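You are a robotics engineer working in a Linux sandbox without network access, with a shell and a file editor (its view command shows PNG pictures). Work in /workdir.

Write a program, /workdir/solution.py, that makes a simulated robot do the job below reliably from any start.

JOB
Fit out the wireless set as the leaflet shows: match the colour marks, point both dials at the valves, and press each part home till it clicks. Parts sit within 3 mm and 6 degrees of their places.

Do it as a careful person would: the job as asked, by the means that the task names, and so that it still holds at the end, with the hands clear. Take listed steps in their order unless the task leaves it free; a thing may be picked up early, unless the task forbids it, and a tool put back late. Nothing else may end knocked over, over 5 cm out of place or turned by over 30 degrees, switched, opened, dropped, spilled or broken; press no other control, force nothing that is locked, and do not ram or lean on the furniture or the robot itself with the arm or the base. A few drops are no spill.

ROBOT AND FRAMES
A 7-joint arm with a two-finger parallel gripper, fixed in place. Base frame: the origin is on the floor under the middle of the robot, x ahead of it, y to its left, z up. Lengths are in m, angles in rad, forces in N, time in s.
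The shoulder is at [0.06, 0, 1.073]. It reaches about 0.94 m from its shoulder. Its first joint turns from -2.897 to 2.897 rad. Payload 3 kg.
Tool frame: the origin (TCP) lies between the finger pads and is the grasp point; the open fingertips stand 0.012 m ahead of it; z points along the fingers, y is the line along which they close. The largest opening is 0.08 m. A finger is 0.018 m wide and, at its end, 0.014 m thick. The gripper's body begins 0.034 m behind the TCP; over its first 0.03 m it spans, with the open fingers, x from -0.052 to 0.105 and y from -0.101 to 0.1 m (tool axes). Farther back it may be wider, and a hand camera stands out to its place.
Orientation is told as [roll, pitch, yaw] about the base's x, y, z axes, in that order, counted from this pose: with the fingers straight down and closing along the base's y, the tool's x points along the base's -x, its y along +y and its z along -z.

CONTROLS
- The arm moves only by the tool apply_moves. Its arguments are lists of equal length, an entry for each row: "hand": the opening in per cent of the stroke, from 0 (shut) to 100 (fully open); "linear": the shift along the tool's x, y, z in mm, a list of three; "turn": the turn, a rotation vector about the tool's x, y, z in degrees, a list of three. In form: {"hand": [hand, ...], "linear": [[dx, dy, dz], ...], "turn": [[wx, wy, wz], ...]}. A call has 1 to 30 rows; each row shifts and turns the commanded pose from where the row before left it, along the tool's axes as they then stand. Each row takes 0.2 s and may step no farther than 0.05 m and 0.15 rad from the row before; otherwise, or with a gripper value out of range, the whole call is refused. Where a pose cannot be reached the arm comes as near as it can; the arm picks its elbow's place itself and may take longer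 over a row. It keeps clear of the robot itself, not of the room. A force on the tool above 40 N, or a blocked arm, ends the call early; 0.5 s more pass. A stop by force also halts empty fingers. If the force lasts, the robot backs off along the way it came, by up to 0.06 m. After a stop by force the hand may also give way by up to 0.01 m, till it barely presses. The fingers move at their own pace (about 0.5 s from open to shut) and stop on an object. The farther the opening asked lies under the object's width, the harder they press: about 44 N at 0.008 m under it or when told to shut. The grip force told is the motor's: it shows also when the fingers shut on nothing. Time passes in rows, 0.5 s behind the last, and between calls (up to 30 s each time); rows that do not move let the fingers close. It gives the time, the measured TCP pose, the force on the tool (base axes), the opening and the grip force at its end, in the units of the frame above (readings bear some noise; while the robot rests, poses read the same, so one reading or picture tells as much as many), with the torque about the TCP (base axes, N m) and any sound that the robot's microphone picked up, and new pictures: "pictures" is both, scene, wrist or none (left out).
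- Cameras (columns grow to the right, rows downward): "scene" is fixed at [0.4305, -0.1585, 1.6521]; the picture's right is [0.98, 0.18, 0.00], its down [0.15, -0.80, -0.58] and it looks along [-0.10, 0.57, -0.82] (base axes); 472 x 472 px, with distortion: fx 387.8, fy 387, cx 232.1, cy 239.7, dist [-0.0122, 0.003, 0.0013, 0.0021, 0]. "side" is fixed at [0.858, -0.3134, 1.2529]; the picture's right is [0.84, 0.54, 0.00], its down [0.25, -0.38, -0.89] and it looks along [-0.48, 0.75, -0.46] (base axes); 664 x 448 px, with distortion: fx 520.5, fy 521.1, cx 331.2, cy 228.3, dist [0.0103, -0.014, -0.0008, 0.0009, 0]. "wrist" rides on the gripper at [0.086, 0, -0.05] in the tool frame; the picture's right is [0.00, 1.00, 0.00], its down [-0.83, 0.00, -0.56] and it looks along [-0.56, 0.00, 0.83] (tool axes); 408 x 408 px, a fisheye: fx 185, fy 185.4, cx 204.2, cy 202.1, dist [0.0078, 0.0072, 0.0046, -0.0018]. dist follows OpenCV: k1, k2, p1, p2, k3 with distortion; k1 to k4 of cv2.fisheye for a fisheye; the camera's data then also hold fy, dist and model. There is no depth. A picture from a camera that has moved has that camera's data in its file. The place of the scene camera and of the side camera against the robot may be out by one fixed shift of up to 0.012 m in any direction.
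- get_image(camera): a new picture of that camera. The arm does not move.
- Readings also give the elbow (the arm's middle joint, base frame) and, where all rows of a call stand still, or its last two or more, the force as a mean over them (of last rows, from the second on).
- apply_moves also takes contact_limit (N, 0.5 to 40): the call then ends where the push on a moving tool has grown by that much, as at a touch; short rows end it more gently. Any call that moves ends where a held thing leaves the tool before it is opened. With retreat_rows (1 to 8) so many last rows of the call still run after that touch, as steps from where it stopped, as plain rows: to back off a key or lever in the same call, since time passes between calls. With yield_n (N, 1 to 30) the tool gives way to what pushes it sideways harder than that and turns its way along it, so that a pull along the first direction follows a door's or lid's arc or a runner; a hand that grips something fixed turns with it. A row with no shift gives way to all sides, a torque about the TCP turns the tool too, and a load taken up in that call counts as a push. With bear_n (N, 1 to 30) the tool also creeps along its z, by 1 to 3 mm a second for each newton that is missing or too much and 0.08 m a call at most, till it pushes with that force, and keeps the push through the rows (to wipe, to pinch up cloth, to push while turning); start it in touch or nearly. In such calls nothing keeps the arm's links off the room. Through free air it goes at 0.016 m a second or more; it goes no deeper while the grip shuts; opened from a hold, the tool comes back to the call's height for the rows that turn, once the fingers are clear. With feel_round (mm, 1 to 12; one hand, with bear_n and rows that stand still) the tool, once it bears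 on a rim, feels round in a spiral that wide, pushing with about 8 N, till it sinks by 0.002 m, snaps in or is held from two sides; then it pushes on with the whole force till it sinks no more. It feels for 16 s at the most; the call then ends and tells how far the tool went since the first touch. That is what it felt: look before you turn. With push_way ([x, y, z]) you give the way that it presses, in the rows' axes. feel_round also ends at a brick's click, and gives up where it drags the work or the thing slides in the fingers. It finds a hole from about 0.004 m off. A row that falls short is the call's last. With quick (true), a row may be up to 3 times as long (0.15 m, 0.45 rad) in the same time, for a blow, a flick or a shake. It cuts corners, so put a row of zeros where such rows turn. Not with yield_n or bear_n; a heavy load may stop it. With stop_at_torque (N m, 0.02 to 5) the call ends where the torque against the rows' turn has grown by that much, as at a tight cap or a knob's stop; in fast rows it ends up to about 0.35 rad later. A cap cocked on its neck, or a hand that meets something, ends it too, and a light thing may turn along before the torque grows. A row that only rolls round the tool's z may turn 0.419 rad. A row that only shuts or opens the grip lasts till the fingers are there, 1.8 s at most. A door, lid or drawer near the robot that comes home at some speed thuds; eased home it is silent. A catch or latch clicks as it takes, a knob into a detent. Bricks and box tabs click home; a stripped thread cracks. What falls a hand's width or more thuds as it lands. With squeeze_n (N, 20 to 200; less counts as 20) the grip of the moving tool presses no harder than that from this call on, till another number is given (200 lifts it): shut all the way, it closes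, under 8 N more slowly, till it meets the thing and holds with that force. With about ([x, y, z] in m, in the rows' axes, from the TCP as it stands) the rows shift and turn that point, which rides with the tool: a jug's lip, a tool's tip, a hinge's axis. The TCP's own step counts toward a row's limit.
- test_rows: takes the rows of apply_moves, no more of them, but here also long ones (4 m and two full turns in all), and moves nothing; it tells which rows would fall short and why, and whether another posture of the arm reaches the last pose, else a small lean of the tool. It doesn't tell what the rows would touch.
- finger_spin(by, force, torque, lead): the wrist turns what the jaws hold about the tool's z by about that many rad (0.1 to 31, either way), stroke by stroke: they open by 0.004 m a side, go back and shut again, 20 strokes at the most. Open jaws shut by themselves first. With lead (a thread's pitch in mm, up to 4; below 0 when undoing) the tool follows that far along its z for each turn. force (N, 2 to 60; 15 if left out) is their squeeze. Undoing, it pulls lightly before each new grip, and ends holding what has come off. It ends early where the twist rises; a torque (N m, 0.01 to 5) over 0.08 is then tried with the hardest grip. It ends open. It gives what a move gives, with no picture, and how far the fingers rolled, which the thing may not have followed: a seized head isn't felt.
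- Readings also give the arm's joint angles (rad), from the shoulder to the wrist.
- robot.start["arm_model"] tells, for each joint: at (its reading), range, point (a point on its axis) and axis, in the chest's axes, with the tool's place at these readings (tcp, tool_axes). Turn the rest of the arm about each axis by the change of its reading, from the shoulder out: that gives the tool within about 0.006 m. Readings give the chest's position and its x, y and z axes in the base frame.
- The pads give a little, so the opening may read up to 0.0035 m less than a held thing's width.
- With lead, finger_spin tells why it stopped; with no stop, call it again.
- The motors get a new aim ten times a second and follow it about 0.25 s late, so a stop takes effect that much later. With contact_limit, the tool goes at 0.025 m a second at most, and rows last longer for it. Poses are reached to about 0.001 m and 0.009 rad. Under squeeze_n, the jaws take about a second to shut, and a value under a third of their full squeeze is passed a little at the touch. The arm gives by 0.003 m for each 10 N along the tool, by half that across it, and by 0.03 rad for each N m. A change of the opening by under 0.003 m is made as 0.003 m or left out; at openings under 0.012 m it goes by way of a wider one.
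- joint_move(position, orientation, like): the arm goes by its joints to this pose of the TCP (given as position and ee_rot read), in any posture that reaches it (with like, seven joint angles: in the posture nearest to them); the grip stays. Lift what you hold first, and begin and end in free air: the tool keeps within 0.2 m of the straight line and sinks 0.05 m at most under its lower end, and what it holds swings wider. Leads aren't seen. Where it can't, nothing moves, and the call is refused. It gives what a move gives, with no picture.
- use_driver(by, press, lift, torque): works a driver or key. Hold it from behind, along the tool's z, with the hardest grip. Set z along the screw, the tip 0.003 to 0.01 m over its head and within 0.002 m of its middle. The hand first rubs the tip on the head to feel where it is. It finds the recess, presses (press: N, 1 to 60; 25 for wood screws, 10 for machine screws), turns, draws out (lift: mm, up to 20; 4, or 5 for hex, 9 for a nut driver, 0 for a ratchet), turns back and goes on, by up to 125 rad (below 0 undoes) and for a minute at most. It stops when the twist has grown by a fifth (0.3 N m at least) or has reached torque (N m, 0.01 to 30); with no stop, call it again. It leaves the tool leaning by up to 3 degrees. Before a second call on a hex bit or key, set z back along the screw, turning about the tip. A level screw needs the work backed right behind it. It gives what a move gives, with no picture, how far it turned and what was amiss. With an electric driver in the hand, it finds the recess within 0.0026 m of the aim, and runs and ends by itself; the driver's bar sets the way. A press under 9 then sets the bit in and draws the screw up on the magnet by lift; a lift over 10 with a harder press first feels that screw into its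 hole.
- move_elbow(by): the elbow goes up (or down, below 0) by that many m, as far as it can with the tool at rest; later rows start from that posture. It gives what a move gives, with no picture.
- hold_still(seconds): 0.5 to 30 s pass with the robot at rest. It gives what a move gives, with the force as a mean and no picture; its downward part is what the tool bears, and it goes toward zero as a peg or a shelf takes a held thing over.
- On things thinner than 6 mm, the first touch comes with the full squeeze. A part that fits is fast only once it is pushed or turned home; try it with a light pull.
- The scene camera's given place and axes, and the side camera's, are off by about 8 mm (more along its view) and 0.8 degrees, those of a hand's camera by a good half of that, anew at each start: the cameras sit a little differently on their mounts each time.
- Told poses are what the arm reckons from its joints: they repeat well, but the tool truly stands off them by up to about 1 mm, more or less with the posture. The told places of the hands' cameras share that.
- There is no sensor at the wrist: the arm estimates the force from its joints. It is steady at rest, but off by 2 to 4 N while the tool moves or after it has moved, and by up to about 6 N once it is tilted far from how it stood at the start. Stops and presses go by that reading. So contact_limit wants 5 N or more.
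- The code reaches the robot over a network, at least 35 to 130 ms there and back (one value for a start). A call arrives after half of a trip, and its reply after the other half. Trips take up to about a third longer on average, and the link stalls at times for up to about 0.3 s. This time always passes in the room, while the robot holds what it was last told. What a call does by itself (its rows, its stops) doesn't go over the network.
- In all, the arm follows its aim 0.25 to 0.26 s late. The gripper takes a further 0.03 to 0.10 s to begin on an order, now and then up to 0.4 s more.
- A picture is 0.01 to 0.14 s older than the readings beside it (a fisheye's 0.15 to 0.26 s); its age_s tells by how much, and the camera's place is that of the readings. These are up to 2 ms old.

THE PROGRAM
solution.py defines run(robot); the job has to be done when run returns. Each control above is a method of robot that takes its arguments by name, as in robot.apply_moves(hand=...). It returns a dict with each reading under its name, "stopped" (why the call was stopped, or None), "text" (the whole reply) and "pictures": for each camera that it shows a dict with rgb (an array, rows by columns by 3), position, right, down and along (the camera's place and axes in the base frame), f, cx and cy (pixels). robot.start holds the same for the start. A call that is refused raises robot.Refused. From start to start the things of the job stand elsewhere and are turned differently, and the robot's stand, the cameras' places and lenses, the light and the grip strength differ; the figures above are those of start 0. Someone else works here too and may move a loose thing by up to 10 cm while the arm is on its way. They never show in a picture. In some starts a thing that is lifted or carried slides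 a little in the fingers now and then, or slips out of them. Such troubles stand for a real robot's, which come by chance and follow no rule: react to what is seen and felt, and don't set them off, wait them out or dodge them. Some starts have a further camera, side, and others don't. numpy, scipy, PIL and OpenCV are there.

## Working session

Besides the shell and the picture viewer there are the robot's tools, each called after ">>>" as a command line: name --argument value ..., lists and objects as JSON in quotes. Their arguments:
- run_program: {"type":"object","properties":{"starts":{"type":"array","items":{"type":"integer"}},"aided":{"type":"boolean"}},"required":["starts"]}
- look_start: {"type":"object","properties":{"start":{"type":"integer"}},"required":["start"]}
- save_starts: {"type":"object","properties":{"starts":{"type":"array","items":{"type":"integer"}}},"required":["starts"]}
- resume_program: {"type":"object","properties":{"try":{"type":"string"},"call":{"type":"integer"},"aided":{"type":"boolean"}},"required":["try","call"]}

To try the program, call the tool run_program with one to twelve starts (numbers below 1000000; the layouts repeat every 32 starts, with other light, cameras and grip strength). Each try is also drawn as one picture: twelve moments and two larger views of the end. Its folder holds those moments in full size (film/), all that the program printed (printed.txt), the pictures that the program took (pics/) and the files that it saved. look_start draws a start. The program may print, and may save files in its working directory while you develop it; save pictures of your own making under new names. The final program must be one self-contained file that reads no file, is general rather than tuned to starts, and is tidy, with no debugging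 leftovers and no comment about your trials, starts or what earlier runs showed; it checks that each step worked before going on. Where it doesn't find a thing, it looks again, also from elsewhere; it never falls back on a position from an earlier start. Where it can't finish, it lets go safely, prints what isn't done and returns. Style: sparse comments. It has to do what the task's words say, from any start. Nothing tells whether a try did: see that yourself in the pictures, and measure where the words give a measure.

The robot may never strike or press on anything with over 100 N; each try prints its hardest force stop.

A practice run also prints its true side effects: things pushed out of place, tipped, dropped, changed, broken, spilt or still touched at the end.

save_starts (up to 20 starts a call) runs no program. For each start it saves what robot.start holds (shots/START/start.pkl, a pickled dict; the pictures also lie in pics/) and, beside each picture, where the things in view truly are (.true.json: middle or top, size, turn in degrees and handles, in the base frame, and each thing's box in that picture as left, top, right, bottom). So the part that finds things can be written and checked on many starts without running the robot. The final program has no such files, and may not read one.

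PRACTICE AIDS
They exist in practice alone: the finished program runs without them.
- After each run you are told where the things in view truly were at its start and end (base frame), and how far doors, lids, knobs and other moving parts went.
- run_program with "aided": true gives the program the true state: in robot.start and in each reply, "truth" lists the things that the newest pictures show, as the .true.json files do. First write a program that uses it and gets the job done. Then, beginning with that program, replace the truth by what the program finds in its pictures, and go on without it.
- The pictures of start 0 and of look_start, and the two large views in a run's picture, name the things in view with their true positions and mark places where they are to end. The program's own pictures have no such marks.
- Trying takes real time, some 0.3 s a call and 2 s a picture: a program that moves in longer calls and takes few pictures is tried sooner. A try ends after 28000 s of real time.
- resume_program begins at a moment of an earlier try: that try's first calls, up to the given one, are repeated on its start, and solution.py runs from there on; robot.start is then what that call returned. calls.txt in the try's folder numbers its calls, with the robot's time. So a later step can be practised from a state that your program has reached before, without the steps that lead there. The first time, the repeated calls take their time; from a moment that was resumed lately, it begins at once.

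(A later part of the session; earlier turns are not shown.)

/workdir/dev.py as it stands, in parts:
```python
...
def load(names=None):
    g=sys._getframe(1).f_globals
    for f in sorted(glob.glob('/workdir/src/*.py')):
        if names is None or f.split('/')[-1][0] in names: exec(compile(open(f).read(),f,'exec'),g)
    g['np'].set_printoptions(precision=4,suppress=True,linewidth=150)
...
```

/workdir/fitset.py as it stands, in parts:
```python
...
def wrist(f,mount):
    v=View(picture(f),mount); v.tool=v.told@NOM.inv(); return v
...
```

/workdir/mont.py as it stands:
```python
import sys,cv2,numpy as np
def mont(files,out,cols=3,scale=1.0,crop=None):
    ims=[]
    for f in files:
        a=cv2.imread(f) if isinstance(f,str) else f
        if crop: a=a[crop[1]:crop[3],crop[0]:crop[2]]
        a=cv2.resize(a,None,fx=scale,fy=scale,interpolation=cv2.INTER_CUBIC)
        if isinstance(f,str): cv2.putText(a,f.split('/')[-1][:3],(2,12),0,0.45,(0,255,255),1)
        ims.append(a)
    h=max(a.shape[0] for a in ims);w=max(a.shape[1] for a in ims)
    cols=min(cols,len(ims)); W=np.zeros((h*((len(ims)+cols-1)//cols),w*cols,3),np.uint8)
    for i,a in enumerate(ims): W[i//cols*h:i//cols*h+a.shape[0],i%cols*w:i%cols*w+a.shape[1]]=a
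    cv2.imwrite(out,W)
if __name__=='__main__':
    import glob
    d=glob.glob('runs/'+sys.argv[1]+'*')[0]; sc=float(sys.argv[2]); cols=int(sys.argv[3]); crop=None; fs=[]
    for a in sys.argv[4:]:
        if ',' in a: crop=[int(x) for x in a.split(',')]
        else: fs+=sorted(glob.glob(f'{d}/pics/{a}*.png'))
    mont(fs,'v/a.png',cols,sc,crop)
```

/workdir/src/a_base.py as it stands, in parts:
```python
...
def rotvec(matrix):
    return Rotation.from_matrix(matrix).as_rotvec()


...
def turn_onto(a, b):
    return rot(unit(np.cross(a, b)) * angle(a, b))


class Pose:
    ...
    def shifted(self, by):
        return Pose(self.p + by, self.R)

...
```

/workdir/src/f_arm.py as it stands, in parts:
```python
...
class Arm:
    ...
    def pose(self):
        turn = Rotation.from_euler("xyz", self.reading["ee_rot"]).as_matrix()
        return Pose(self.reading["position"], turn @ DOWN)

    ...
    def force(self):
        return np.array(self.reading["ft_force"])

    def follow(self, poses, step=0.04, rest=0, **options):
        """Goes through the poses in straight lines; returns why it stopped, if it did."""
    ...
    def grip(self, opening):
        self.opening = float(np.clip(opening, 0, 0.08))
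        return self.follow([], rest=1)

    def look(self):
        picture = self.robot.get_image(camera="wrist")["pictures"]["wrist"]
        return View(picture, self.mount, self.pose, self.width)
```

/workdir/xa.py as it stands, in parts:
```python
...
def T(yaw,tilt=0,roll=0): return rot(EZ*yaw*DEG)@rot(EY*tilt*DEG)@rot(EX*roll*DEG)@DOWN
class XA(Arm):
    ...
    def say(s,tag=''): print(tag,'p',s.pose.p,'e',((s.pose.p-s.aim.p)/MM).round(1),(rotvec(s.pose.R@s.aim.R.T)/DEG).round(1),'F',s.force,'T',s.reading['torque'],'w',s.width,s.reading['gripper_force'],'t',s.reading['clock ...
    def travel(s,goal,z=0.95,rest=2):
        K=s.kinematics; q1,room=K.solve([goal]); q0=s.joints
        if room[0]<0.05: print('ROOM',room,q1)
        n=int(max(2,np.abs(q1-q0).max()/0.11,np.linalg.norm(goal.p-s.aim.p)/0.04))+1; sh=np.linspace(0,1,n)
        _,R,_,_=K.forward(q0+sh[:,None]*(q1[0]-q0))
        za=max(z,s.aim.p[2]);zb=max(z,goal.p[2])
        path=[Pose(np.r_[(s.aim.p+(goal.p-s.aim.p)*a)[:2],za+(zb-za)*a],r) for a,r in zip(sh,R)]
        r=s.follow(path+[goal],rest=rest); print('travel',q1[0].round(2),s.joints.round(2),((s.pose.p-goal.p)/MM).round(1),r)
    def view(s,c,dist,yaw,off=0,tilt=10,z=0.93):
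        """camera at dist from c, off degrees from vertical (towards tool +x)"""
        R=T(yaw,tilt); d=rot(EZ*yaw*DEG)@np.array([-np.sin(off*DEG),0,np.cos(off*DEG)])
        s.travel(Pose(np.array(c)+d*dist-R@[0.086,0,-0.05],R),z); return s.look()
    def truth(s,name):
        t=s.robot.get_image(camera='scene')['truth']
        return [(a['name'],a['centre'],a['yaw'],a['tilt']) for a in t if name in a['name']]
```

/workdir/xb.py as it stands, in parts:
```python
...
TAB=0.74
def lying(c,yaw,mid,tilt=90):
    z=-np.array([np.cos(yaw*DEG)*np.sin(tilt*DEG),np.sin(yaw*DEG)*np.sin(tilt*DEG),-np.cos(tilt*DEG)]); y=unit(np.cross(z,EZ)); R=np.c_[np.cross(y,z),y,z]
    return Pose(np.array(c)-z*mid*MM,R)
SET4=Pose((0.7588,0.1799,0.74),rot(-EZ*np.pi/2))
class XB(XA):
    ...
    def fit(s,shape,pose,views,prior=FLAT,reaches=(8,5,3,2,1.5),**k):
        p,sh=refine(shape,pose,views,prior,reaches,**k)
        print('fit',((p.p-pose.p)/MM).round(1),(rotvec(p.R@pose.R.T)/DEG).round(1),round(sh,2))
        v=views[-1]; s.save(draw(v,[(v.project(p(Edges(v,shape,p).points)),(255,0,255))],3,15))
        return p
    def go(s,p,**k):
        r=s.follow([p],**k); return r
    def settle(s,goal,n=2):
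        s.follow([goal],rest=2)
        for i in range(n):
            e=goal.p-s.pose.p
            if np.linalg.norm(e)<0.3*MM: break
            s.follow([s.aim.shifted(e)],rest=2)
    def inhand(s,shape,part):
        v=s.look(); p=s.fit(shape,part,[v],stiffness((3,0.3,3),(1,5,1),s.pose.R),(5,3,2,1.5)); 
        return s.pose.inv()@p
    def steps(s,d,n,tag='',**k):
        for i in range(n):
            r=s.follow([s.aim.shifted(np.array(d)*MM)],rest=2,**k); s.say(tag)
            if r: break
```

>>> run_program --starts '[4]' --aided true

```text
start 4: the program ran to its end; ended at 91 s after 77 calls; force stops 1, the hardest at 40 N; side effects: none; picture: runs/008_start4/film.png
truly, at the start (base frame, m): silver valve middle [0.494, 0.475, 0.758], turned 55.0 degrees; blue valve middle [0.712, 0.398, 0.791], turned -108.0 degrees; silver valve middle [0.732, 0.461, 0.791], turned -108.0 degrees; orange valve middle [0.752, 0.524, 0.791], turned -108.0 degrees; silver valve middle [0.653, 0.452, 0.791], turned -108.0 degrees; red coil middle [0.786, -0.075, 0.748], turned 85.0 degrees; yellow coil middle [0.551, -0.037, 0.748], turned 81.0 degrees; green coil middle [0.845, -0.184, 0.748], turned -139.0 degrees; crystal detector middle [0.533, 0.103, 0.748], turned 77.0 degrees; white link plug middle [0.441, 0.134, 0.748], turned 114.0 degrees; white link plug middle [0.466, -0.122, 0.748], turned 24.0 degrees; tuning dial middle [0.468, 0.249, 0.752], turned 144.0 degrees; tuning dial middle [0.572, 0.215, 0.752], turned -53.0 degrees; small cream knob middle [0.569, 0.313, 0.75], turned 21.0 degrees; small cream knob middle [0.518, -0.186, 0.75], turned -177.0 degrees; small cream knob middle [0.537, -0.099, 0.75], turned 33.0 degrees
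truly, at the end (base frame, m): silver valve middle [0.494, 0.475, 0.758], turned 55.0 degrees; blue valve middle [0.712, 0.398, 0.791], turned -108.0 degrees; silver valve middle [0.732, 0.461, 0.791], turned -108.0 degrees; orange valve middle [0.752, 0.524, 0.791], turned -108.0 degrees; silver valve middle [0.653, 0.452, 0.791], turned -108.0 degrees; red coil middle [0.786, -0.075, 0.748], turned 85.0 degrees; yellow coil middle [0.551, -0.037, 0.748], turned 81.0 degrees; green coil middle [0.845, -0.184, 0.748], turned -139.0 degrees; crystal detector middle [0.533, 0.103, 0.748], turned 77.0 degrees; white link plug middle [0.441, 0.134, 0.748], turned 114.0 degrees; white link plug middle [0.466, -0.122, 0.748], turned 24.0 degrees; tuning dial middle [0.692, 0.298, 0.795], turned 144.0 degrees; tuning dial middle [0.572, 0.215, 0.752], turned -53.0 degrees; small cream knob middle [0.692, 0.23, 0.794], turned 22.0 degrees; small cream knob middle [0.518, -0.186, 0.75], turned -177.0 degrees; small cream knob middle [0.537, -0.099, 0.75], turned 33.0 degrees
```

```bash
cd /workdir && cat runs/$(ls runs | tail -1)/log.txt
```

```text
travel [ 0.24  0.84 -0.    1.28 -0.    1.02  0.24] [ 0.19  0.84  0.07  1.28 -0.06  1.02  0.27] [-0.7  0.1  0.1] None
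travel [ 0.27  0.69 -0.    1.6  -0.    0.86 -0.78] [ 0.06  0.7   0.25  1.59 -0.21  0.87 -0.66] [-0.1  0.7  0.3] None
fit [ 0.2 -0.   0. ] [-0. -0.  0.] 0.87
[0.759  0.1799 0.74  ] [  0.0088  -0.0098 -89.9991]
travel [ 0.51  0.66 -0.    1.85 -0.    0.63  0.51] [ 0.44  0.66  0.08  1.86 -0.09  0.62  0.56] [-0.1 -0.4  0. ] None
fit [ 0.5 -0.3  0. ] [0. 0. 0.] 0.92
travel [ 0.55  0.59 -0.    2.02 -0.    0.53  0.55] [ 0.47  0.59  0.08  2.03 -0.1   0.52  0.61] [-0.5 -0.6  0.3] None
pre p [0.5697 0.3127 0.7539] e [-0.3 -0.3  0.4] [ 0.  -0.3  0.2] F [0.8 0.6 0.6] T [-0.01, 0.07, -0.07] w 0.0799 0.0 t 16.8 ['mean force: [0.77, 0.6, 0.76]']
grip p [0.5697 0.3127 0.7537] e [-0.3 -0.3  0.2] [ 0.  -0.3  0.2] F [0.8 0.7 0.8] T [-0.05, 0.07, -0.04] w 0.0221 35.4 t 18.9 ['mean force: [0.79, 0.77, 0.8]']
lift p [0.5692 0.3123 0.8328] e [-0.3 -0.4 -0.2] [ 0.  -0.2  0.2] F [-0.3  0.1  0. ] T [0.01, -0.11, -0.06] w 0.0221 35.1 t 20.3 ['mean force: [-0.32, 0.11, -0.21]']
fit [-1.4  0.1  1.3] [-0.3  1.6  0. ] 0.86
rel [ 1.626   0.1467 12.4199]
travel [ 0.35  0.7  -0.    1.71 -0.    0.73  0.35] [ 0.3   0.7   0.05  1.71 -0.05  0.73  0.38] [-0.4  0.2 -0.1] None
over p [0.693  0.2296 0.8094] e [-0.4 -0.4 -0.1] [-0.  -0.2 -0.1] F [ 1.1  0.1 -0.3] T [-0.09, 0.05, -0.14] w 0.0221 34.9 t 25.4 ['mean force: [1.01, 0.25, 0.09]']
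seat tool [0.6932 0.2297 0.7934]
down p [0.693  0.2297 0.8079] e [-0.4 -0.3 -0.1] [-0.  -0.2 -0.1] F [0.1 0.1 0. ] T [-0.11, -0.07, -0.11] w 0.0221 34.9 t 26.6 ['mean force: [0.15, 0.25, -0.23]']
down p [0.6932 0.2297 0.8059] e [-0.2 -0.3 -0.6] [-0.  -0.2 -0.1] F [-0.8  1.1  0.7] T [-0.19, -0.11, -0.03] w 0.0221 34.9 t 27.8 ['mean force: [-0.85, 1.43, 0.77]']
down p [0.6931 0.2295 0.8051] e [-0.3 -0.5  0.1] [-0.  -0.2 -0.1] F [-0.3  1.6  0.8] T [-0.24, -0.05, -0.07] w 0.0221 34.6 t 29.0 ['mean force: [-0.36, 1.7, 0.81]']
down p [0.693  0.2296 0.8031] e [-0.4 -0.4 -0.4] [-0.  -0.2 -0.1] F [-0.2  0.4  0.2] T [-0.14, -0.11, -0.08] w 0.0221 35.0 t 30.2 ['mean force: [-0.34, 0.78, 0.28]']
down p [0.6931 0.2297 0.8018] e [-0.3 -0.3 -0.2] [-0.  -0.2 -0.1] F [-0.3 -0.3  0.4] T [0.03, -0.07, -0.15] w 0.0221 35.0 t 31.4 ['mean force: [-0.59, -0.4, 0.49]']
down p [0.6929 0.2297 0.8003] e [-0.5 -0.3 -0.2] [-0.  -0.2 -0.1] F [-0.7  0.   1. ] T [0.0, -0.1, -0.08] w 0.0221 35.7 t 32.5 ['mean force: [-0.66, 0.06, 0.94]']
down p [0.693  0.2298 0.7991] e [-0.4 -0.2  0.1] [-0.  -0.2 -0.1] F [ 0.2 -0.2  1. ] T [0.03, 0.0, -0.02] w 0.0221 35.1 t 33.7 ['mean force: [0.08, -0.19, 0.9]']
down p [0.6931 0.2299 0.7973] e [-0.3 -0.1 -0.2] [-0.  -0.2 -0.1] F [-0.3  0.   0.2] T [0.0, 0.0, -0.08] w 0.0221 35.3 t 34.9 ['mean force: [-0.51, 0.05, 0.28]']
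down p [0.6928 0.2299 0.7969] e [-0.6 -0.1  0.9] [-0.  -0.2 -0.1] F [-1.2 -0.4  2.1] T [0.01, -0.06, -0.01] w 0.0221 35.6 t 36.1 ['mean force: [-1.35, -0.36, 1.68]']
down p [0.6928 0.2299 0.7969] e [-0.6 -0.1  2.4] [-0.  -0.2 -0.1] F [-3.3 -1.   6. ] T [0.0, -0.06, -0.03] w 0.0221 34.5 t 37.2 ['mean force: [-2.93, -0.94, 5.1]']
down p [0.6928 0.2299 0.7968] e [-0.6 -0.1  3.8] [-0.  -0.2 -0.1] F [-4.3 -1.5  7.7] T [0.01, -0.06, -0.03] w 0.0221 35.0 t 38.4 ['mean force: [-4.18, -1.4, 7.81]']
down p [0.6928 0.2299 0.7968] e [-0.6 -0.1  5.3] [-0.  -0.3 -0.1] F [-5.3 -1.9  9.7] T [0.01, -0.05, -0.03] w 0.0221 34.9 t 39.6 ['mean force: [-5.06, -1.77, 9.71]']
down p [0.6928 0.23   0.7968] e [-0.6  0.   6.8] [-0.  -0.3 -0.1] F [-6.7 -2.4 13.5] T [0.0, 0.02, -0.04] w 0.0221 34.7 t 40.8 ['mean force: [-6.88, -2.41, 13.51]']
down p [0.6928 0.23   0.7967] e [-0.6  0.   8.2] [-0.  -0.3 -0.1] F [-7.7 -2.6 15.5] T [-0.05, 0.02, -0.03] w 0.0221 34.9 t 42.0 ['mean force: [-7.77, -2.83, 15.42]']
down p [0.6928 0.23   0.7967] e [-0.6  0.   9.7] [-0.  -0.3 -0.1] F [-9.8 -3.6 19.3] T [-0.01, 0.02, -0.01] w 0.0221 34.8 t 43.1 ['mean force: [-9.6, -3.42, 19.32]']
down p [0.6928 0.23   0.7967] e [-0.6  0.  11.2] [-0.  -0.3 -0.1] F [-10.4  -3.8  21.3] T [-0.01, 0.06, -0.02] w 0.0221 34.8 t 44.3 ['mean force: [-10.49, -3.78, 21.26]']
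clock: 44.3
position: [0.6928, 0.23, 0.7967]
ee_rot: [0.0, -0.005, -0.002]
ft_force: [-10.4, -3.8, 21.3]
mean force: [-10.49, -3.78, 21.26]
torque: [-0.01, 0.06, -0.02]
width: 0.0221
gripper_force: 34.8
joint angles: [0.304, 0.757, 0.051, 1.695, -0.058, 0.688, 0.387]
elbow: [0.3228, 0.0871, 1.246]
joints allow a turn about the tool's z of: [2.094, -4.538]
chest position: [-0.0007, -0.0002, 1.0729]
chest axes: [[1.0, 0.0, 0.0007], [0.0, 1.0, 0.0002], [-0.0007, -0.0002, 1.0]]
[('small cream knob', [0.692, 0.23, 0.794], 22.0, 0), ('small cream knob', [0.518, -0.186, 0.75], -177.0, 0), ('small cream knob', [0.537, -0.099, 0.75], 33.0, 0)]
travel [ 0.5   0.41 -0.    2.32 -0.    0.41  0.5 ] [ 0.41  0.41  0.08  2.32 -0.08  0.41  0.55] [-1.  -0.5  0. ] None
fit [-0.9 -0.   0. ] [-0.   0.   6.2] 0.52
travel [ 0.55  0.36 -0.    2.46 -0.    0.32  0.55] [ 0.45  0.36  0.08  2.46 -0.1   0.32  0.61] [-0.7  0.   0.2] None
pre p [0.4672 0.2493 0.7552] e [-0.5  0.1 -0.2] [-0.1 -0.   0.2] F [ 1.6 -0.9 -0.2] T [0.04, 0.22, -0.15] w 0.0799 0.0 t 57.2 ['mean force: [1.41, -0.99, 0.5]']
grip p [0.4674 0.2495 0.7579] e [0.1 0.1 0. ] [0. 0. 0.] F [ 1.4  0.3 -0.1] T [-0.17, 0.06, -0.04] w 0.0306 34.7 t 59.5 ['mean force: [1.54, 0.25, 0.1]']
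lift p [0.4671 0.2491 0.8351] e [-0.   0.1  0.1] [ 0.  -0.1  0.2] F [ 0.8 -0.3 -0.5] T [0.06, 0.04, -0.21] w 0.0306 35.3 t 60.8 ['mean force: [0.38, -0.2, -0.2]']
fit [-0.1  0.7  1.3] [-0.9 -0.8 -0. ] 0.54
rel [ 0.4583  0.2075 16.5425]
travel [ 0.44  0.76 -0.    1.58 -0.    0.8   0.44] [ 0.38  0.77  0.07  1.58 -0.06  0.8   0.48] [ 0.5 -0.5  0.3] None
over p [0.692  0.298  0.8138] e [0.4 0.2 0.1] [ 0.1  0.1 -0.2] F [ 0.9 -0.2 -1.3] T [-0.01, -0.07, -0.18] w 0.0306 34.8 t 67.5 ['mean force: [0.91, -0.13, -1.38]']
seat tool [0.692  0.2977 0.7976]
down p [0.6921 0.298  0.8128] e [0.5 0.2 0.6] [ 0.1  0.1 -0.2] F [ 0.9 -0.1 -1.2] T [0.07, 0.05, -0.08] w 0.0306 34.6 t 68.7 ['mean force: [1.0, 0.06, -1.27]']
down p [0.6918 0.2981 0.8113] e [0.2 0.3 0.6] [ 0.1  0.1 -0.2] F [ 1.8  0.4 -1.5] T [0.01, 0.12, -0.13] w 0.0306 35.5 t 69.9 ['mean force: [1.84, 0.41, -1.56]']
down p [0.692  0.2981 0.8097] e [0.4 0.3 0.5] [ 0.1  0.1 -0.2] F [ 0.5  0.4 -0.1] T [-0.07, -0.03, -0.11] w 0.0306 35.2 t 71.1 ['mean force: [0.42, 0.34, 0.04]']
down p [0.6918 0.298  0.8077] e [0.2 0.2 0. ] [ 0.1  0.1 -0.2] F [ 0.1  0.6 -0.2] T [-0.02, -0.04, -0.06] w 0.0306 35.0 t 72.3 ['mean force: [-0.07, 0.44, -0.29]']
down p [0.6918 0.298  0.8066] e [0.2 0.2 0.4] [ 0.1  0.1 -0.2] F [ 0.7 -0.1 -0.6] T [0.07, -0.13, -0.08] w 0.0306 35.1 t 73.5 ['mean force: [0.77, -0.16, -0.63]']
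down p [0.6918 0.298  0.8045] e [ 0.2  0.2 -0.2] [ 0.1  0.1 -0.2] F [ 0.3 -1.1 -2.2] T [0.06, -0.1, -0.07] w 0.0306 35.0 t 74.6 ['mean force: [0.3, -1.02, -2.02]']
down p [0.6918 0.298  0.8035] e [0.2 0.2 0.3] [ 0.1  0.1 -0.2] F [-0.2  0.  -1.7] T [-0.07, -0.16, 0.02] w 0.0306 35.3 t 75.8 ['mean force: [-0.14, 0.0, -1.7]']
down p [0.6918 0.2979 0.8018] e [0.2 0.1 0.1] [ 0.1  0.1 -0.2] F [-0.1  0.5 -1.4] T [-0.02, -0.17, -0.05] w 0.0306 34.7 t 77.0 ['mean force: [-0.28, 0.39, -1.33]']
down p [0.6919 0.2979 0.8013] e [0.3 0.1 1.1] [ 0.1  0.1 -0.2] F [-0.6 -0.8  1.8] T [0.07, -0.12, -0.05] w 0.0306 35.2 t 78.2 ['mean force: [-0.84, -0.88, 1.35]']
down p [0.692  0.2979 0.8012] e [0.4 0.1 2.5] [ 0.1 -0.  -0.2] F [-1.7 -1.2  3.8] T [0.04, -0.15, -0.07] w 0.0306 35.4 t 79.3 ['mean force: [-1.62, -1.18, 4.03]']
down p [0.692  0.2979 0.8012] e [0.4 0.1 4. ] [ 0.1 -0.  -0.2] F [-3.4 -2.3  7.8] T [0.05, -0.1, -0.06] w 0.0306 34.8 t 80.5 ['mean force: [-3.52, -2.08, 7.81]']
down p [0.692  0.2979 0.8012] e [0.4 0.1 5.5] [ 0.1 -0.  -0.2] F [-4.4 -2.6  9.7] T [0.02, -0.09, -0.06] w 0.0306 34.4 t 81.7 ['mean force: [-4.43, -2.5, 9.77]']
down p [0.692  0.2979 0.8011] e [0.4 0.1 6.9] [ 0.1 -0.  -0.2] F [-6.  -3.3 13.3] T [0.01, -0.06, -0.06] w 0.0306 34.4 t 82.9 ['mean force: [-6.1, -3.29, 13.3]']
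down p [0.692  0.2979 0.8011] e [0.4 0.1 8.4] [ 0.1 -0.  -0.2] F [-7.3 -3.9 15.4] T [0.01, -0.08, -0.05] w 0.0306 35.1 t 84.0 ['mean force: [-7.04, -3.73, 15.33]']
down p [0.692  0.2979 0.801 ] e [0.4 0.1 9.8] [ 0.1 -0.1 -0.2] F [-9.  -4.5 19. ] T [-0.02, -0.04, -0.05] w 0.0306 35.3 t 85.2 ['mean force: [-8.68, -4.52, 18.77]']
down p [0.692  0.2979 0.801 ] e [ 0.4  0.1 11.3] [ 0.1 -0.1 -0.2] F [-9.8 -5.1 21. ] T [0.0, -0.02, -0.05] w 0.0306 35.1 t 86.4 ['mean force: [-9.76, -5.01, 20.87]']
clock: 86.4
position: [0.692, 0.2979, 0.801]
ee_rot: [0.001, -0.002, -0.004]
ft_force: [-9.8, -5.1, 21.0]
mean force: [-9.76, -5.01, 20.87]
torque: [0.0, -0.02, -0.05]
width: 0.0306
gripper_force: 35.1
joint angles: [0.386, 0.817, 0.065, 1.567, -0.066, 0.757, 0.482]
elbow: [0.324, 0.1131, 1.2289]
joints allow a turn about the tool's z of: [2.094, -4.538]
chest position: [-0.0009, -0.0005, 1.0729]
chest axes: [[1.0, 0.0, 0.0007], [0.0, 1.0, 0.0003], [-0.0007, -0.0003, 1.0]]
stops so far: 1, the hardest at 40 N
[('tuning dial', [0.692, 0.298, 0.795], 144.0, 0), ('tuning dial', [0.572, 0.215, 0.752], -53.0, 0)]
```

```bash
cd /workdir && cut -c1-150 runs/008_start4/calls.txt | sed -n '1,45p'; ls runs/008_start4 runs/008_start4/pics; python3 -c "
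from mont import mont; import glob
mont(sorted(glob.glob('runs/008_start4/pics/*wrist.png'))[4:],'v/a.png',5,1.5,(90,150,320,380))"
```

```text
1 3.4 s apply_moves
2 3.5 s get_image
3 7.1 s apply_moves
4 7.2 s get_image
5 11.2 s apply_moves
6 11.2 s get_image
7 13.1 s apply_moves
8 14.4 s apply_moves
9 15.6 s apply_moves
10 16.8 s apply_moves
11 18.0 s apply_moves
12 18.9 s apply_moves
13 20.3 s apply_moves
14 20.4 s get_image
15 23.0 s apply_moves
16 24.2 s apply_moves
17 25.4 s apply_moves
18 25.4 s get_image
19 26.6 s apply_moves
20 27.8 s apply_moves
21 29.0 s apply_moves
22 30.2 s apply_moves
23 31.4 s apply_moves
24 32.5 s apply_moves
25 33.7 s apply_moves
26 34.9 s apply_moves
27 36.1 s apply_moves
28 37.2 s apply_moves
29 38.4 s apply_moves
30 39.6 s apply_moves
31 40.8 s apply_moves
32 42.0 s apply_moves
33 43.1 s apply_moves
34 44.3 s apply_moves
35 44.4 s get_image
36 44.5 s get_image
37 46.5 s apply_moves
38 47.9 s apply_moves
39 48.0 s get_image
40 49.0 s apply_moves
41 51.6 s apply_moves
42 51.7 s get_image
43 53.5 s apply_moves
44 54.9 s apply_moves
45 56.0 s apply_moves
runs/008_start4:
calls.txt
film
film.png
log.txt
m01.png
m02.png
m03.png
m04.png
m05.png
pics
printed.txt
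solution.py

runs/008_start4/pics:
000_scene.json
000_scene.png
000_side.json
000_side.png
000_wrist.json
000_wrist.png
002_wrist.json
002_wrist.png
005_wrist.json
005_wrist.png
007_wrist.json
007_wrist.png
017_wrist.json
017_wrist.png
022_wrist.json
022_wrist.png
042_wrist.json
042_wrist.png
043_scene.json
043_scene.png
046_wrist.json
046_wrist.png
050_wrist.json
050_wrist.png
059_wrist.json
059_wrist.png
065_wrist.json
065_wrist.png
085_wrist.json
085_wrist.png
086_scene.json
086_scene.png
089_wrist.json
089_wrist.png
```

View /workdir/v/a.png

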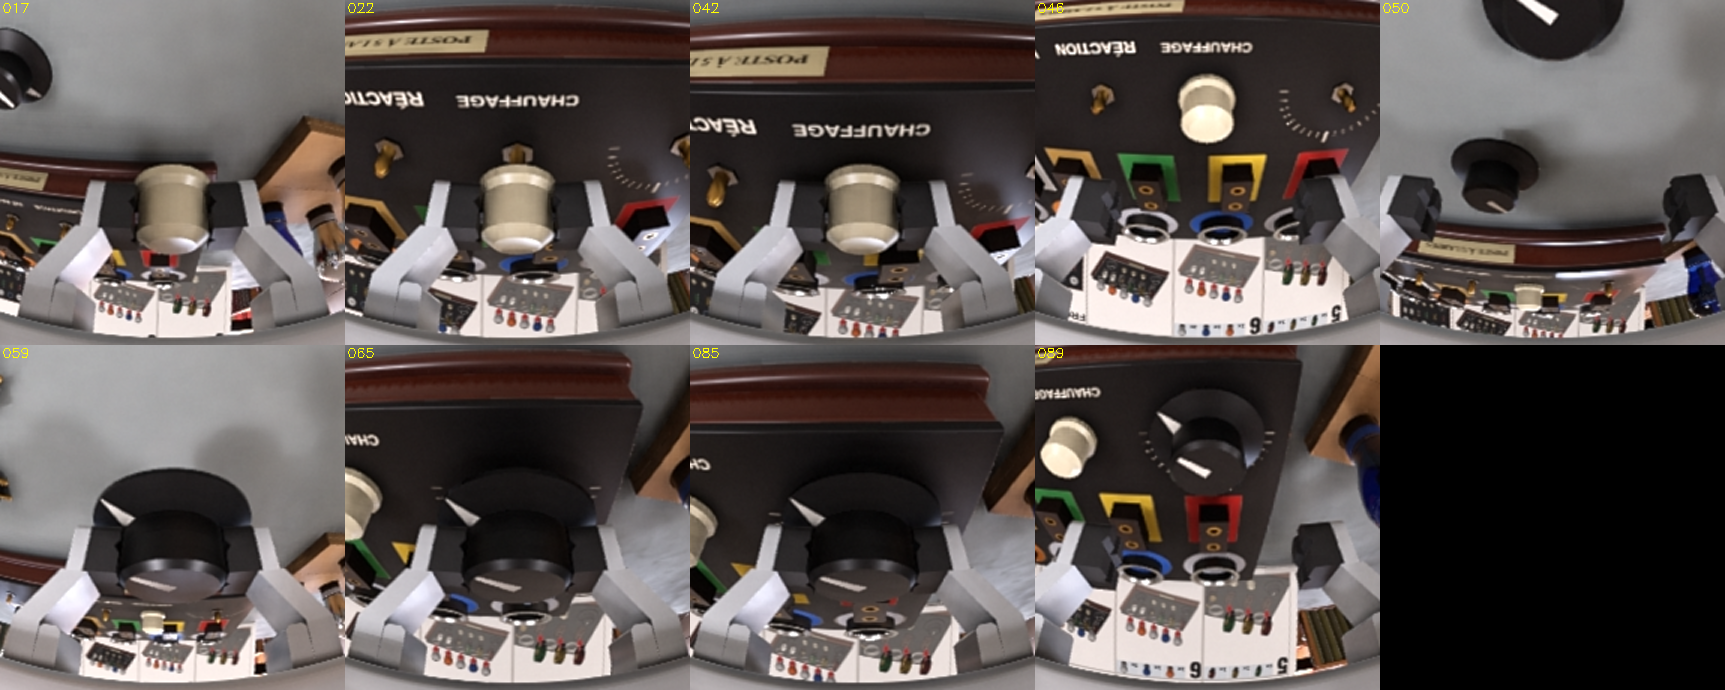

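```bash
cd /workdir && cat > solution.py <<'EOF'
import sys; sys.path.insert(0,'/workdir')
from xb import *
sys.stdout=open('log.txt','w',buffering=1)
def run(robot):
    robot.start['arm_model']=pickle.load(open('/workdir/shots/4/start.pkl','rb'))['arm_model']
    x=XB(robot); x.opening=0
    x.say('start')
    x.steps((1.0,0.3,-1),3,'down')
    x.steps((0,0,-1.5),10,'down')
    print(x.reading['text'])
    print(x.truth('knob'))
    x.steps((0,0,3),10,'up')
    print(x.truth('knob'))
EOF
```

```text
(no output)
```

>>> resume_program --try "runs/008_start4" --call 34 --aided true

```text
start 4: the program ran to its end; ended at 65 s after 20 calls; force stops 1, the hardest at 40 N; side effects: tsf knob0 is still touched; picture: runs/009_start4/film.png
truly, at the start (base frame, m): silver valve middle [0.494, 0.475, 0.758], turned 55.0 degrees; blue valve middle [0.712, 0.398, 0.791], turned -108.0 degrees; silver valve middle [0.732, 0.461, 0.791], turned -108.0 degrees; orange valve middle [0.752, 0.524, 0.791], turned -108.0 degrees; silver valve middle [0.653, 0.452, 0.791], turned -108.0 degrees; red coil middle [0.786, -0.075, 0.748], turned 85.0 degrees; yellow coil middle [0.551, -0.037, 0.748], turned 81.0 degrees; green coil middle [0.845, -0.184, 0.748], turned -139.0 degrees; crystal detector middle [0.533, 0.103, 0.748], turned 77.0 degrees; white link plug middle [0.441, 0.134, 0.748], turned 114.0 degrees; white link plug middle [0.466, -0.122, 0.748], turned 24.0 degrees; tuning dial middle [0.468, 0.249, 0.752], turned 144.0 degrees; tuning dial middle [0.572, 0.215, 0.752], turned -53.0 degrees; small cream knob middle [0.569, 0.313, 0.75], turned 21.0 degrees; small cream knob middle [0.518, -0.186, 0.75], turned -177.0 degrees;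 small cream knob middle [0.537, -0.099, 0.75], turned 33.0 degrees
truly, at the end (base frame, m): silver valve middle [0.494, 0.475, 0.758], turned 55.0 degrees; blue valve middle [0.712, 0.398, 0.791], turned -108.0 degrees; silver valve middle [0.732, 0.461, 0.791], turned -108.0 degrees; orange valve middle [0.752, 0.524, 0.791], turned -108.0 degrees; silver valve middle [0.653, 0.452, 0.791], turned -108.0 degrees; red coil middle [0.786, -0.075, 0.748], turned 85.0 degrees; yellow coil middle [0.551, -0.037, 0.748], turned 81.0 degrees; green coil middle [0.845, -0.184, 0.748], turned -139.0 degrees; crystal detector middle [0.533, 0.103, 0.748], turned 77.0 degrees; white link plug middle [0.441, 0.134, 0.748], turned 114.0 degrees; white link plug middle [0.466, -0.122, 0.748], turned 24.0 degrees; tuning dial middle [0.468, 0.249, 0.752], turned 144.0 degrees; tuning dial middle [0.572, 0.215, 0.752], turned -53.0 degrees; small cream knob middle [0.693, 0.231, 0.822], turned 23.0 degrees; small cream knob middle [0.518, -0.186, 0.75], turned -177.0 degrees; small cream knob middle [0.537, -0.099, 0.75], turned 33.0 degrees
```

```bash
cd /workdir && cat runs/$(ls runs | tail -1)/log.txt
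```

```text
start p [0.693  0.2301 0.7966] e [0. 0. 0.] [0. 0. 0.] F [-10.4  -3.8  21.3] T [-0.01, 0.06, -0.02] w 0.0221 35.2 t 44.3 ['']
down p [0.6931 0.2302 0.7964] e [-0.9 -0.2  0.8] [-0.1  0.1 -0. ] F [-14.7  -5.   24.1] T [-0.01, 0.11, -0.03] w 0.0221 34.9 t 45.5 ['mean force: [-14.84, -4.92, 24.2]']
down p [0.6941 0.2301 0.7952] e [-0.9 -0.6  0.6] [-0.1  0.2 -0. ] F [-15.9  -5.8  25.1] T [-0.13, 0.03, 0.04] w 0.0221 34.7 t 46.7 ['mean force: [-15.83, -5.83, 25.33]']
down p [0.6945 0.2303 0.7943] e [-1.5 -0.7  0.7] [-0.1  0.2 -0. ] F [-16.3  -6.5  25.2] T [-0.08, -0.04, -0.02] w 0.0221 35.4 t 47.9 ['mean force: [-16.43, -6.4, 25.08]']
down p [0.695  0.23   0.7931] e [-1. -1.  1.] [ 0.   0.1 -0. ] F [-13.4  -6.7  24.2] T [-0.05, 0.15, -0.01] w 0.0221 35.1 t 49.0 ['mean force: [-14.16, -6.66, 24.44]']
down p [0.6955 0.2303 0.7925] e [-0.5 -0.7  1.9] [0. 0. 0.] F [-14.5  -6.3  26.5] T [-0.07, 0.07, 0.03] w 0.0221 35.4 t 50.2 ['mean force: [-14.58, -6.54, 26.51]']
down p [0.6955 0.2303 0.7925] e [-0.5 -0.7  3.4] [0. 0. 0.] F [-17.   -7.1  29.8] T [-0.07, 0.09, 0.02] w 0.0221 34.9 t 51.4 ['mean force: [-17.05, -7.22, 29.82]']
down p [0.6955 0.2302 0.7922] e [-0.5 -0.8  4.6] [ 0.   0.2 -0.1] F [-17.1  -7.   31.9] T [-0.14, 0.21, 0.01] w 0.0224 35.3 t 52.6 ['mean force: [-17.28, -7.09, 32.03]', 'heard: snap']
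down p [0.6955 0.2302 0.7922] e [0. 0. 0.] [0. 0. 0.] F [-3.4 -2.1  3.1] T [-0.07, -0.05, 0.03] w 0.0221 34.9 t 53.5 ['stopped in row 2: the force on the tool passed its limit at 40 N (the readings are from after the stop); the commanded pose is now the measured one']
clock: 53.5
position: [0.6955, 0.2302, 0.7922]
ee_rot: [0.0, -0.002, -0.004]
ft_force: [-3.4, -2.1, 3.1]
torque: [-0.07, -0.05, 0.03]
width: 0.0221
gripper_force: 34.9
joint angles: [0.302, 0.771, 0.051, 1.679, -0.058, 0.691, 0.386]
elbow: [0.3258, 0.0871, 1.2419]
joints allow a turn about the tool's z of: [2.094, -4.538]
chest position: [0.0, -0.0001, 1.073]
chest axes: [[1.0, 0.0, 0.0001], [0.0, 1.0, 0.0001], [-0.0001, -0.0001, 1.0]]
stops so far: 1, the hardest at 40 N
stopped in row 2: the force on the tool passed its limit at 40 N (the readings are from after the stop); the commanded pose is now the measured one
[('small cream knob', [0.692, 0.23, 0.793], 23.0, 0), ('small cream knob', [0.518, -0.186, 0.75], -177.0, 0), ('small cream knob', [0.537, -0.099, 0.75], 33.0, 0)]
up p [0.6955 0.2302 0.7922] e [ 0.  0. -3.] [0.  0.1 0. ] F [-2.4 -2.2 -3.1] T [-0.05, -0.11, -0.01] w 0.0221 35.1 t 54.8 ['mean force: [-2.04, -2.04, -2.85]']
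up p [0.6955 0.2302 0.7922] e [ 0.  0. -6.] [0. 0. 0.] F [ -2.   -2.4 -11.9] T [-0.06, -0.17, 0.01] w 0.0221 34.9 t 56.0 ['mean force: [-1.29, -2.18, -11.14]']
up p [0.6963 0.2309 0.8007] e [ 0.8  0.7 -0.5] [-0.  -0.1  0.1] F [ 0.3 -0.7  0.2] T [0.04, 0.0, -0.11] w 0.0221 34.7 t 57.1 ['mean force: [-0.82, -1.45, 0.15]', 'heard: pop']
up p [0.6962 0.2308 0.803 ] e [ 0.7  0.6 -1.2] [-0.  -0.1  0.1] F [-0.2  0.2  0.8] T [-0.05, -0.08, -0.12] w 0.0221 35.1 t 58.3 ['mean force: [-0.12, 0.16, 0.73]']
up p [0.6962 0.2308 0.8062] e [ 0.7  0.6 -1. ] [-0.  -0.1  0.1] F [ 0.8 -0.5 -0.5] T [-0.06, 0.02, -0.13] w 0.0221 34.8 t 59.5 ['mean force: [0.69, -0.27, -0.45]']
up p [0.6962 0.2309 0.8088] e [ 0.7  0.7 -1.4] [-0.  -0.1  0.1] F [ 2.7  1.2 -0.9] T [-0.15, 0.23, -0.11] w 0.0221 35.1 t 60.6 ['mean force: [2.4, 1.07, -1.03]']
up p [0.6961 0.231  0.8125] e [ 0.6  0.8 -0.7] [-0.  -0.1  0.1] F [-0.1  1.1 -0.5] T [-0.07, -0.04, -0.09] w 0.0221 35.2 t 61.8 ['mean force: [-0.01, 0.93, -0.51]']
up p [0.696  0.2307 0.8154] e [ 0.5  0.5 -0.8] [-0.  -0.1  0.1] F [ 0.1  0.1 -1.1] T [0.07, -0.02, -0.17] w 0.0221 35.6 t 63.0 ['mean force: [-0.02, 0.52, -1.06]']
up p [0.6962 0.2308 0.8177] e [ 0.7  0.6 -1.5] [-0.  -0.1  0.1] F [ 0.2  0.8 -0.1] T [-0.01, -0.04, -0.12] w 0.0221 35.8 t 64.2 ['mean force: [0.25, 0.61, -0.14]']
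up p [0.696  0.2308 0.8214] e [ 0.5  0.6 -0.8] [-0.  -0.1  0.1] F [-0.3 -0.1 -0.4] T [0.03, 0.01, -0.18] w 0.0221 35.0 t 65.3 ['mean force: [-0.12, 0.11, -0.54]']
[('small cream knob', [0.693, 0.231, 0.822], 23.0, 0), ('small cream knob', [0.518, -0.186, 0.75], -177.0, 0), ('small cream knob', [0.537, -0.099, 0.75], 33.0, 0)]
```

```bash
cd /workdir && cut -c1-150 runs/008_start4/calls.txt | tail -8; cat > solution.py <<'EOF'
import sys; sys.path.insert(0,'/workdir')
from xb import *
sys.stdout=open('log.txt','w',buffering=1)
def run(robot):
    robot.start['arm_model']=pickle.load(open('/workdir/shots/4/start.pkl','rb'))['arm_model']
    x=XB(robot); x.grip(0)
    for name,sx,h in [('knob',-50,21.5),('dial',-118,24.5)]:
        top=Pose(SET4(np.array([sx,SHAFT_ROW,DECK+h+12+3])*MM),T(0))
        x.go(top.shifted(EZ*.03)); x.settle(top.shifted(EZ*.004)); x.say('over')
        for f in (8,12,16,19,22,25,28,30):
            x.follow([],rest=8,bear_n=f); x.aim=x.pose; x.say('bear %d'%f)
            if 'snap' in x.heard: break
        print(x.reading['text'])
        print(x.truth(name))
        x.go(top.shifted(EZ*.03))
EOF
```

```text
70 85.2 s apply_moves
71 86.4 s apply_moves
72 86.5 s get_image
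73 86.6 s get_image
74 88.7 s apply_moves
75 90.1 s apply_moves
76 90.2 s get_image
77 91.1 s apply_moves
```

>>> resume_program --try "runs/008_start4" --call 77 --aided true

```text
start 4: the program ran to its end; ended at 136 s after 28 calls; force stops 1, the hardest at 40 N; side effects: none; picture: runs/010_start4/film.png
truly, at the start (base frame, m): silver valve middle [0.494, 0.475, 0.758], turned 55.0 degrees; blue valve middle [0.712, 0.398, 0.791], turned -108.0 degrees; silver valve middle [0.732, 0.461, 0.791], turned -108.0 degrees; orange valve middle [0.752, 0.524, 0.791], turned -108.0 degrees; silver valve middle [0.653, 0.452, 0.791], turned -108.0 degrees; red coil middle [0.786, -0.075, 0.748], turned 85.0 degrees; yellow coil middle [0.551, -0.037, 0.748], turned 81.0 degrees; green coil middle [0.845, -0.184, 0.748], turned -139.0 degrees; crystal detector middle [0.533, 0.103, 0.748], turned 77.0 degrees; white link plug middle [0.441, 0.134, 0.748], turned 114.0 degrees; white link plug middle [0.466, -0.122, 0.748], turned 24.0 degrees; tuning dial middle [0.468, 0.249, 0.752], turned 144.0 degrees; tuning dial middle [0.572, 0.215, 0.752], turned -53.0 degrees; small cream knob middle [0.569, 0.313, 0.75], turned 21.0 degrees; small cream knob middle [0.518, -0.186, 0.75], turned -177.0 degrees; small cream knob middle [0.537, -0.099, 0.75], turned 33.0 degrees
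truly, at the end (base frame, m): silver valve middle [0.494, 0.475, 0.758], turned 55.0 degrees; blue valve middle [0.712, 0.398, 0.791], turned -108.0 degrees; silver valve middle [0.732, 0.461, 0.791], turned -108.0 degrees; orange valve middle [0.752, 0.524, 0.791], turned -108.0 degrees; silver valve middle [0.653, 0.452, 0.791], turned -108.0 degrees; red coil middle [0.786, -0.075, 0.748], turned 85.0 degrees; yellow coil middle [0.551, -0.037, 0.748], turned 81.0 degrees; green coil middle [0.845, -0.184, 0.748], turned -139.0 degrees; crystal detector middle [0.533, 0.103, 0.748], turned 77.0 degrees; white link plug middle [0.441, 0.134, 0.748], turned 114.0 degrees; white link plug middle [0.466, -0.122, 0.748], turned 24.0 degrees; tuning dial middle [0.692, 0.298, 0.794], turned 144.0 degrees; tuning dial middle [0.572, 0.215, 0.752], turned -53.0 degrees; small cream knob middle [0.692, 0.23, 0.793], turned 22.0 degrees; small cream knob middle [0.518, -0.186, 0.75], turned -177.0 degrees; small cream knob middle [0.537, -0.099, 0.75], turned 33.0 degrees
```

```bash
cd /workdir && cat runs/$(ls runs | tail -1)/log.txt
```

```text
over p [0.6915 0.2295 0.8215] e [ 0.2 -0.2  0.1] [ 0.  -0.1  0.3] F [ 0.2 -0.3 -0.9] T [-0.1, -0.07, -0.1] w 0.0 27.7 t 96.8 ['mean force: [0.14, -0.24, -1.09]']
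bear 8 p [0.6917 0.2295 0.8162] e [0. 0. 0.] [0. 0. 0.] F [-4.1 -1.6  7.9] T [-0.08, -0.06, -0.02] w 0.0 27.0 t 99.0 ['mean force: [-3.42, -1.51, 6.39]']
bear 12 p [0.6917 0.2295 0.8161] e [0. 0. 0.] [0. 0. 0.] F [-6.1 -2.4 11.5] T [-0.08, -0.05, -0.01] w 0.0 27.3 t 101.2 ['mean force: [-5.97, -2.47, 11.57]']
bear 16 p [0.6917 0.2295 0.8161] e [0. 0. 0.] [0. 0. 0.] F [-8.4 -3.3 16.9] T [-0.08, 0.01, -0.02] w 0.0 26.9 t 103.4 ['mean force: [-7.96, -3.21, 15.81]']
bear 19 p [0.6917 0.2295 0.8161] e [0. 0. 0.] [0. 0. 0.] F [-9.4 -3.6 19.3] T [-0.1, 0.04, -0.04] w 0.0 27.3 t 105.5 ['mean force: [-9.36, -3.68, 18.84]']
bear 22 p [0.6918 0.2296 0.816 ] e [0. 0. 0.] [0. 0. 0.] F [-10.6  -4.   21.3] T [-0.11, 0.05, -0.01] w 0.0 27.2 t 107.7 ['mean force: [-10.55, -4.15, 21.53]']
bear 25 p [0.6919 0.2296 0.816 ] e [0. 0. 0.] [0. 0. 0.] F [-11.9  -4.6  24.9] T [-0.1, 0.09, -0.01] w 0.0 27.0 t 109.9 ['mean force: [-11.8, -4.59, 24.61]']
bear 28 p [0.6917 0.2294 0.8153] e [0. 0. 0.] [0. 0. 0.] F [-13.6  -5.4  27.7] T [-0.07, 0.24, -0.12] w 0.0 27.0 t 112.1 ['mean force: [-13.38, -5.43, 27.66]', 'heard: snap']
clock: 112.1
position: [0.6917, 0.2294, 0.8153]
ee_rot: [0.0, -0.001, 0.005]
ft_force: [-13.6, -5.4, 27.7]
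mean force: [-13.38, -5.43, 27.66]
torque: [-0.07, 0.24, -0.12]
width: 0.0
gripper_force: 27.0
joint angles: [0.298, 0.719, 0.056, 1.705, -0.056, 0.719, 0.377]
elbow: [0.317, 0.0839, 1.256]
joints allow a turn about the tool's z of: [2.269, -4.538]
chest position: [-0.0009, -0.0001, 1.073]
chest axes: [[1.0, 0.0, 0.001], [0.0, 1.0, 0.0003], [-0.001, -0.0003, 1.0]]
heard: snap
stops so far: 1, the hardest at 40 N
[('small cream knob', [0.692, 0.23, 0.793], 22.0, 1), ('small cream knob', [0.518, -0.186, 0.75], -177.0, 0), ('small cream knob', [0.537, -0.099, 0.75], 33.0, 0)]
over p [0.6903 0.2971 0.8228] e [  0.2   0.8 -14.1] [-0.   0.  -0.2] F [-1.4  0.1  0.3] T [-0.11, -0.11, -0.02] w 0.0 27.4 t 117.5 ['mean force: [-1.43, -0.14, 0.08]']
bear 8 p [0.69   0.297  0.8184] e [0. 0. 0.] [0. 0. 0.] F [-2.6 -1.7  6.9] T [-0.12, 0.03, -0.23] w 0.0 26.8 t 119.7 ['mean force: [-2.62, -1.45, 6.44]']
bear 12 p [0.6901 0.2969 0.8184] e [0. 0. 0.] [0. 0. 0.] F [-5.2 -2.9 12.6] T [-0.16, 0.07, -0.21] w 0.0 27.7 t 121.9 ['mean force: [-4.83, -2.66, 11.79]']
bear 16 p [0.6901 0.2968 0.8184] e [0. 0. 0.] [0. 0. 0.] F [-6.9 -3.9 16.1] T [-0.18, 0.1, -0.22] w 0.0 27.4 t 124.0 ['mean force: [-6.66, -3.53, 15.78]']
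bear 19 p [0.69   0.2968 0.8184] e [0. 0. 0.] [0. 0. 0.] F [-7.6 -4.2 18.3] T [-0.17, 0.14, -0.2] w 0.0 26.9 t 126.2 ['mean force: [-7.93, -4.14, 18.56]']
bear 22 p [0.69   0.2967 0.8183] e [0. 0. 0.] [0. 0. 0.] F [-9.3 -4.8 21.7] T [-0.21, 0.17, -0.19] w 0.0 27.2 t 128.4 ['mean force: [-9.39, -4.84, 21.63]']
bear 25 p [0.69   0.2967 0.8183] e [0. 0. 0.] [0. 0. 0.] F [-11.2  -5.8  25.3] T [-0.22, 0.18, -0.18] w 0.0 27.0 t 130.6 ['mean force: [-10.82, -5.53, 24.86]']
bear 28 p [0.69   0.2967 0.8183] e [0. 0. 0.] [0. 0. 0.] F [-12.   -6.1  27.3] T [-0.2, 0.19, -0.16] w 0.0 26.9 t 132.7 ['mean force: [-12.07, -6.1, 27.63]']
bear 30 p [0.69   0.2967 0.8183] e [0. 0. 0.] [0. 0. 0.] F [-12.8  -6.5  29.1] T [-0.22, 0.21, -0.2] w 0.0 27.0 t 134.9 ['mean force: [-13.03, -6.57, 29.75]']
clock: 134.9
position: [0.69, 0.2967, 0.8183]
ee_rot: [0.0, -0.002, -0.002]
ft_force: [-12.8, -6.5, 29.1]
mean force: [-13.03, -6.57, 29.75]
torque: [-0.22, 0.21, -0.2]
width: 0.0
gripper_force: 27.0
joint angles: [0.387, 0.78, 0.063, 1.585, -0.063, 0.778, 0.476]
elbow: [0.3181, 0.1112, 1.24]
joints allow a turn about the tool's z of: [2.094, -4.538]
chest position: [-0.001, -0.0006, 1.0732]
chest axes: [[1.0, 0.0, 0.001], [0.0, 1.0, 0.0004], [-0.001, -0.0004, 1.0]]
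stops so far: 1, the hardest at 40 N
[('tuning dial', [0.692, 0.298, 0.794], 144.0, 0), ('tuning dial', [0.572, 0.215, 0.752], -53.0, 0)]
```

```bash
cd /workdir && cat >> xb.py <<'EOF'
    def press(s,limit=37,step=1.5,n=30,tag='press',slip=None):
        for i in range(n):
            F=s.force; d=np.r_[F[:2]/5*(np.linalg.norm(F[:2])>1.5),-step]
            r=s.follow([s.aim.shifted(d*MM)],rest=1); s.say(tag)
            if r or 'snap' in s.heard or s.force[2]>limit: break
        return 'snap' in s.heard
    def relax(s):
        s.follow([Pose(s.pose.p,s.aim.R)],rest=1); s.say('relax')
    def tip(s,top,R,limit=37):
        s.grip(0); g=Pose(top-R[:,2]*.012,R)
        s.go(g.shifted(EZ*.02)); s.settle(g.shifted(EZ*.004)); ok=s.press(limit,2,tag='tip'); s.relax(); s.go(g.shifted(EZ*.04)); return ok
EOF
cat > solution.py <<'EOF'
import sys; sys.path.insert(0,'/workdir')
from xb import *
sys.stdout=open('log.txt','w',buffering=1)
def run(robot):
    x=XB(robot); S=SET4
    # dial
    sh=SHAPES['dial']; P=Pose((0.572,0.215,TAB),rot(-53*DEG*EZ))
    P=x.fit(sh,P,[x.view(P((0,0,.01)),.11,0,0,0,z=.85)])
    G=Pose(P((0,0,.02)),T(20)); x.travel(G.shifted(EZ*.04),.82); x.settle(G); x.grip(0); x.say('grip')
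    rel=x.pose.inv()@P; x.go(G.shifted(EZ*.08),rest=2)
    rel=x.inhand(sh,x.pose@rel); print('rel',rel.p/MM)
    seat=S@Pose(np.array([118,SHAFT_ROW,DECK+2])*MM); tool=seat@rel.inv(); tool.R=rot(EZ*rotvec(tool.R@DOWN)[2])@DOWN
    x.travel(tool.shifted(EZ*.03),.86); x.settle(tool.shifted(EZ*.014)); x.follow([x.aim.shifted(-EZ*.012)],step=.003,rest=1)
    ok=x.press(30); x.relax(); x.grip(.05); x.go(x.aim.shifted(EZ*.04)); print(x.truth('dial'))
    if not ok: x.tip(seat((0,0,.0245)),tool.R); print(x.truth('dial'))
    x.grip(.06)
    # link
    sh=SHAPES['link']; P=lying((0.441,0.134,0.748),114,7)
    P=x.fit(sh,P,[x.view(P((0,0,.01)),.1,-66,0,20,z=.85)])
    yaw=np.arctan2(P.R[1,2],P.R[0,2])/DEG
    G=Pose(P((0,0,.017))+EZ*.009,T(yaw,50)); x.travel(G.shifted(EZ*.04),.84); x.settle(G); x.say('pre'); x.grip(0); x.say('grip')
    rel=x.pose.inv()@P; x.go(G.shifted(EZ*.1),rest=2); print('rel',rel.p/MM)
    rel=x.inhand(sh,x.pose@rel); print('rel',rel.p/MM)
    seat=S@Pose(np.array([128,SOCKET_ROW,BLOCK_TOP])*MM)
    tool=max([seat@Pose(R=rot(EZ*a))@rel.inv() for a in(0,np.pi)],key=lambda t:-t.R[1,2])
    x.travel(tool.shifted(EZ*.04),.88); x.settle(tool.shifted(EZ*.017)); x.say('over'); x.look(); print('seat',tool.p)
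    ok=x.press(30); x.look(); x.relax(); x.grip(.05); x.go(x.aim.shifted(EZ*.04)); print(x.truth('link'))
    if not ok: x.go(Pose(x.aim.p,T(-90,-10))); x.tip(seat((0,0,.024)),T(-90,-10)); print(x.truth('link'))
    x.grip(.06)
    # valve
    sh=SHAPES['blue']; P=Pose((0.712,0.398,0.7475))
    P=x.fit(sh,P,[x.view(P((0,0,.04)),.15,40,50,-10,z=.93)])
    G=Pose(P((0,0,.060)),T(10,-20)); x.travel(G.shifted(EZ*.06),.9); x.settle(G); x.say('pre'); x.grip(0); x.say('grip')
    rel=x.pose.inv()@P; x.go(G.shifted(EZ*.1),rest=2); print('rel',rel.p/MM)
    rel=x.inhand(sh,x.pose@rel); print('rel',rel.p/MM)
    seat=S@Pose(np.array([-62,VALVE_ROW,DECK])*MM); R=T(10,-20); R=turn_onto(R@rel.R[:,2],EZ)@R
    tool=Pose(seat.p-R@rel.p,R)
    x.travel(tool.shifted(EZ*.04),.92); x.settle(tool.shifted(EZ*.014)); x.say('over'); x.look(); print('seat',tool.p)
    ok=x.press(30); x.look(); x.relax(); x.grip(.06); x.go(x.aim.shifted(EZ*.06)); print(x.truth('blue'))
    if not ok: x.tip(seat((0,0,.087)),R); print(x.truth('blue'))
EOF
```

```text
(no output)
```

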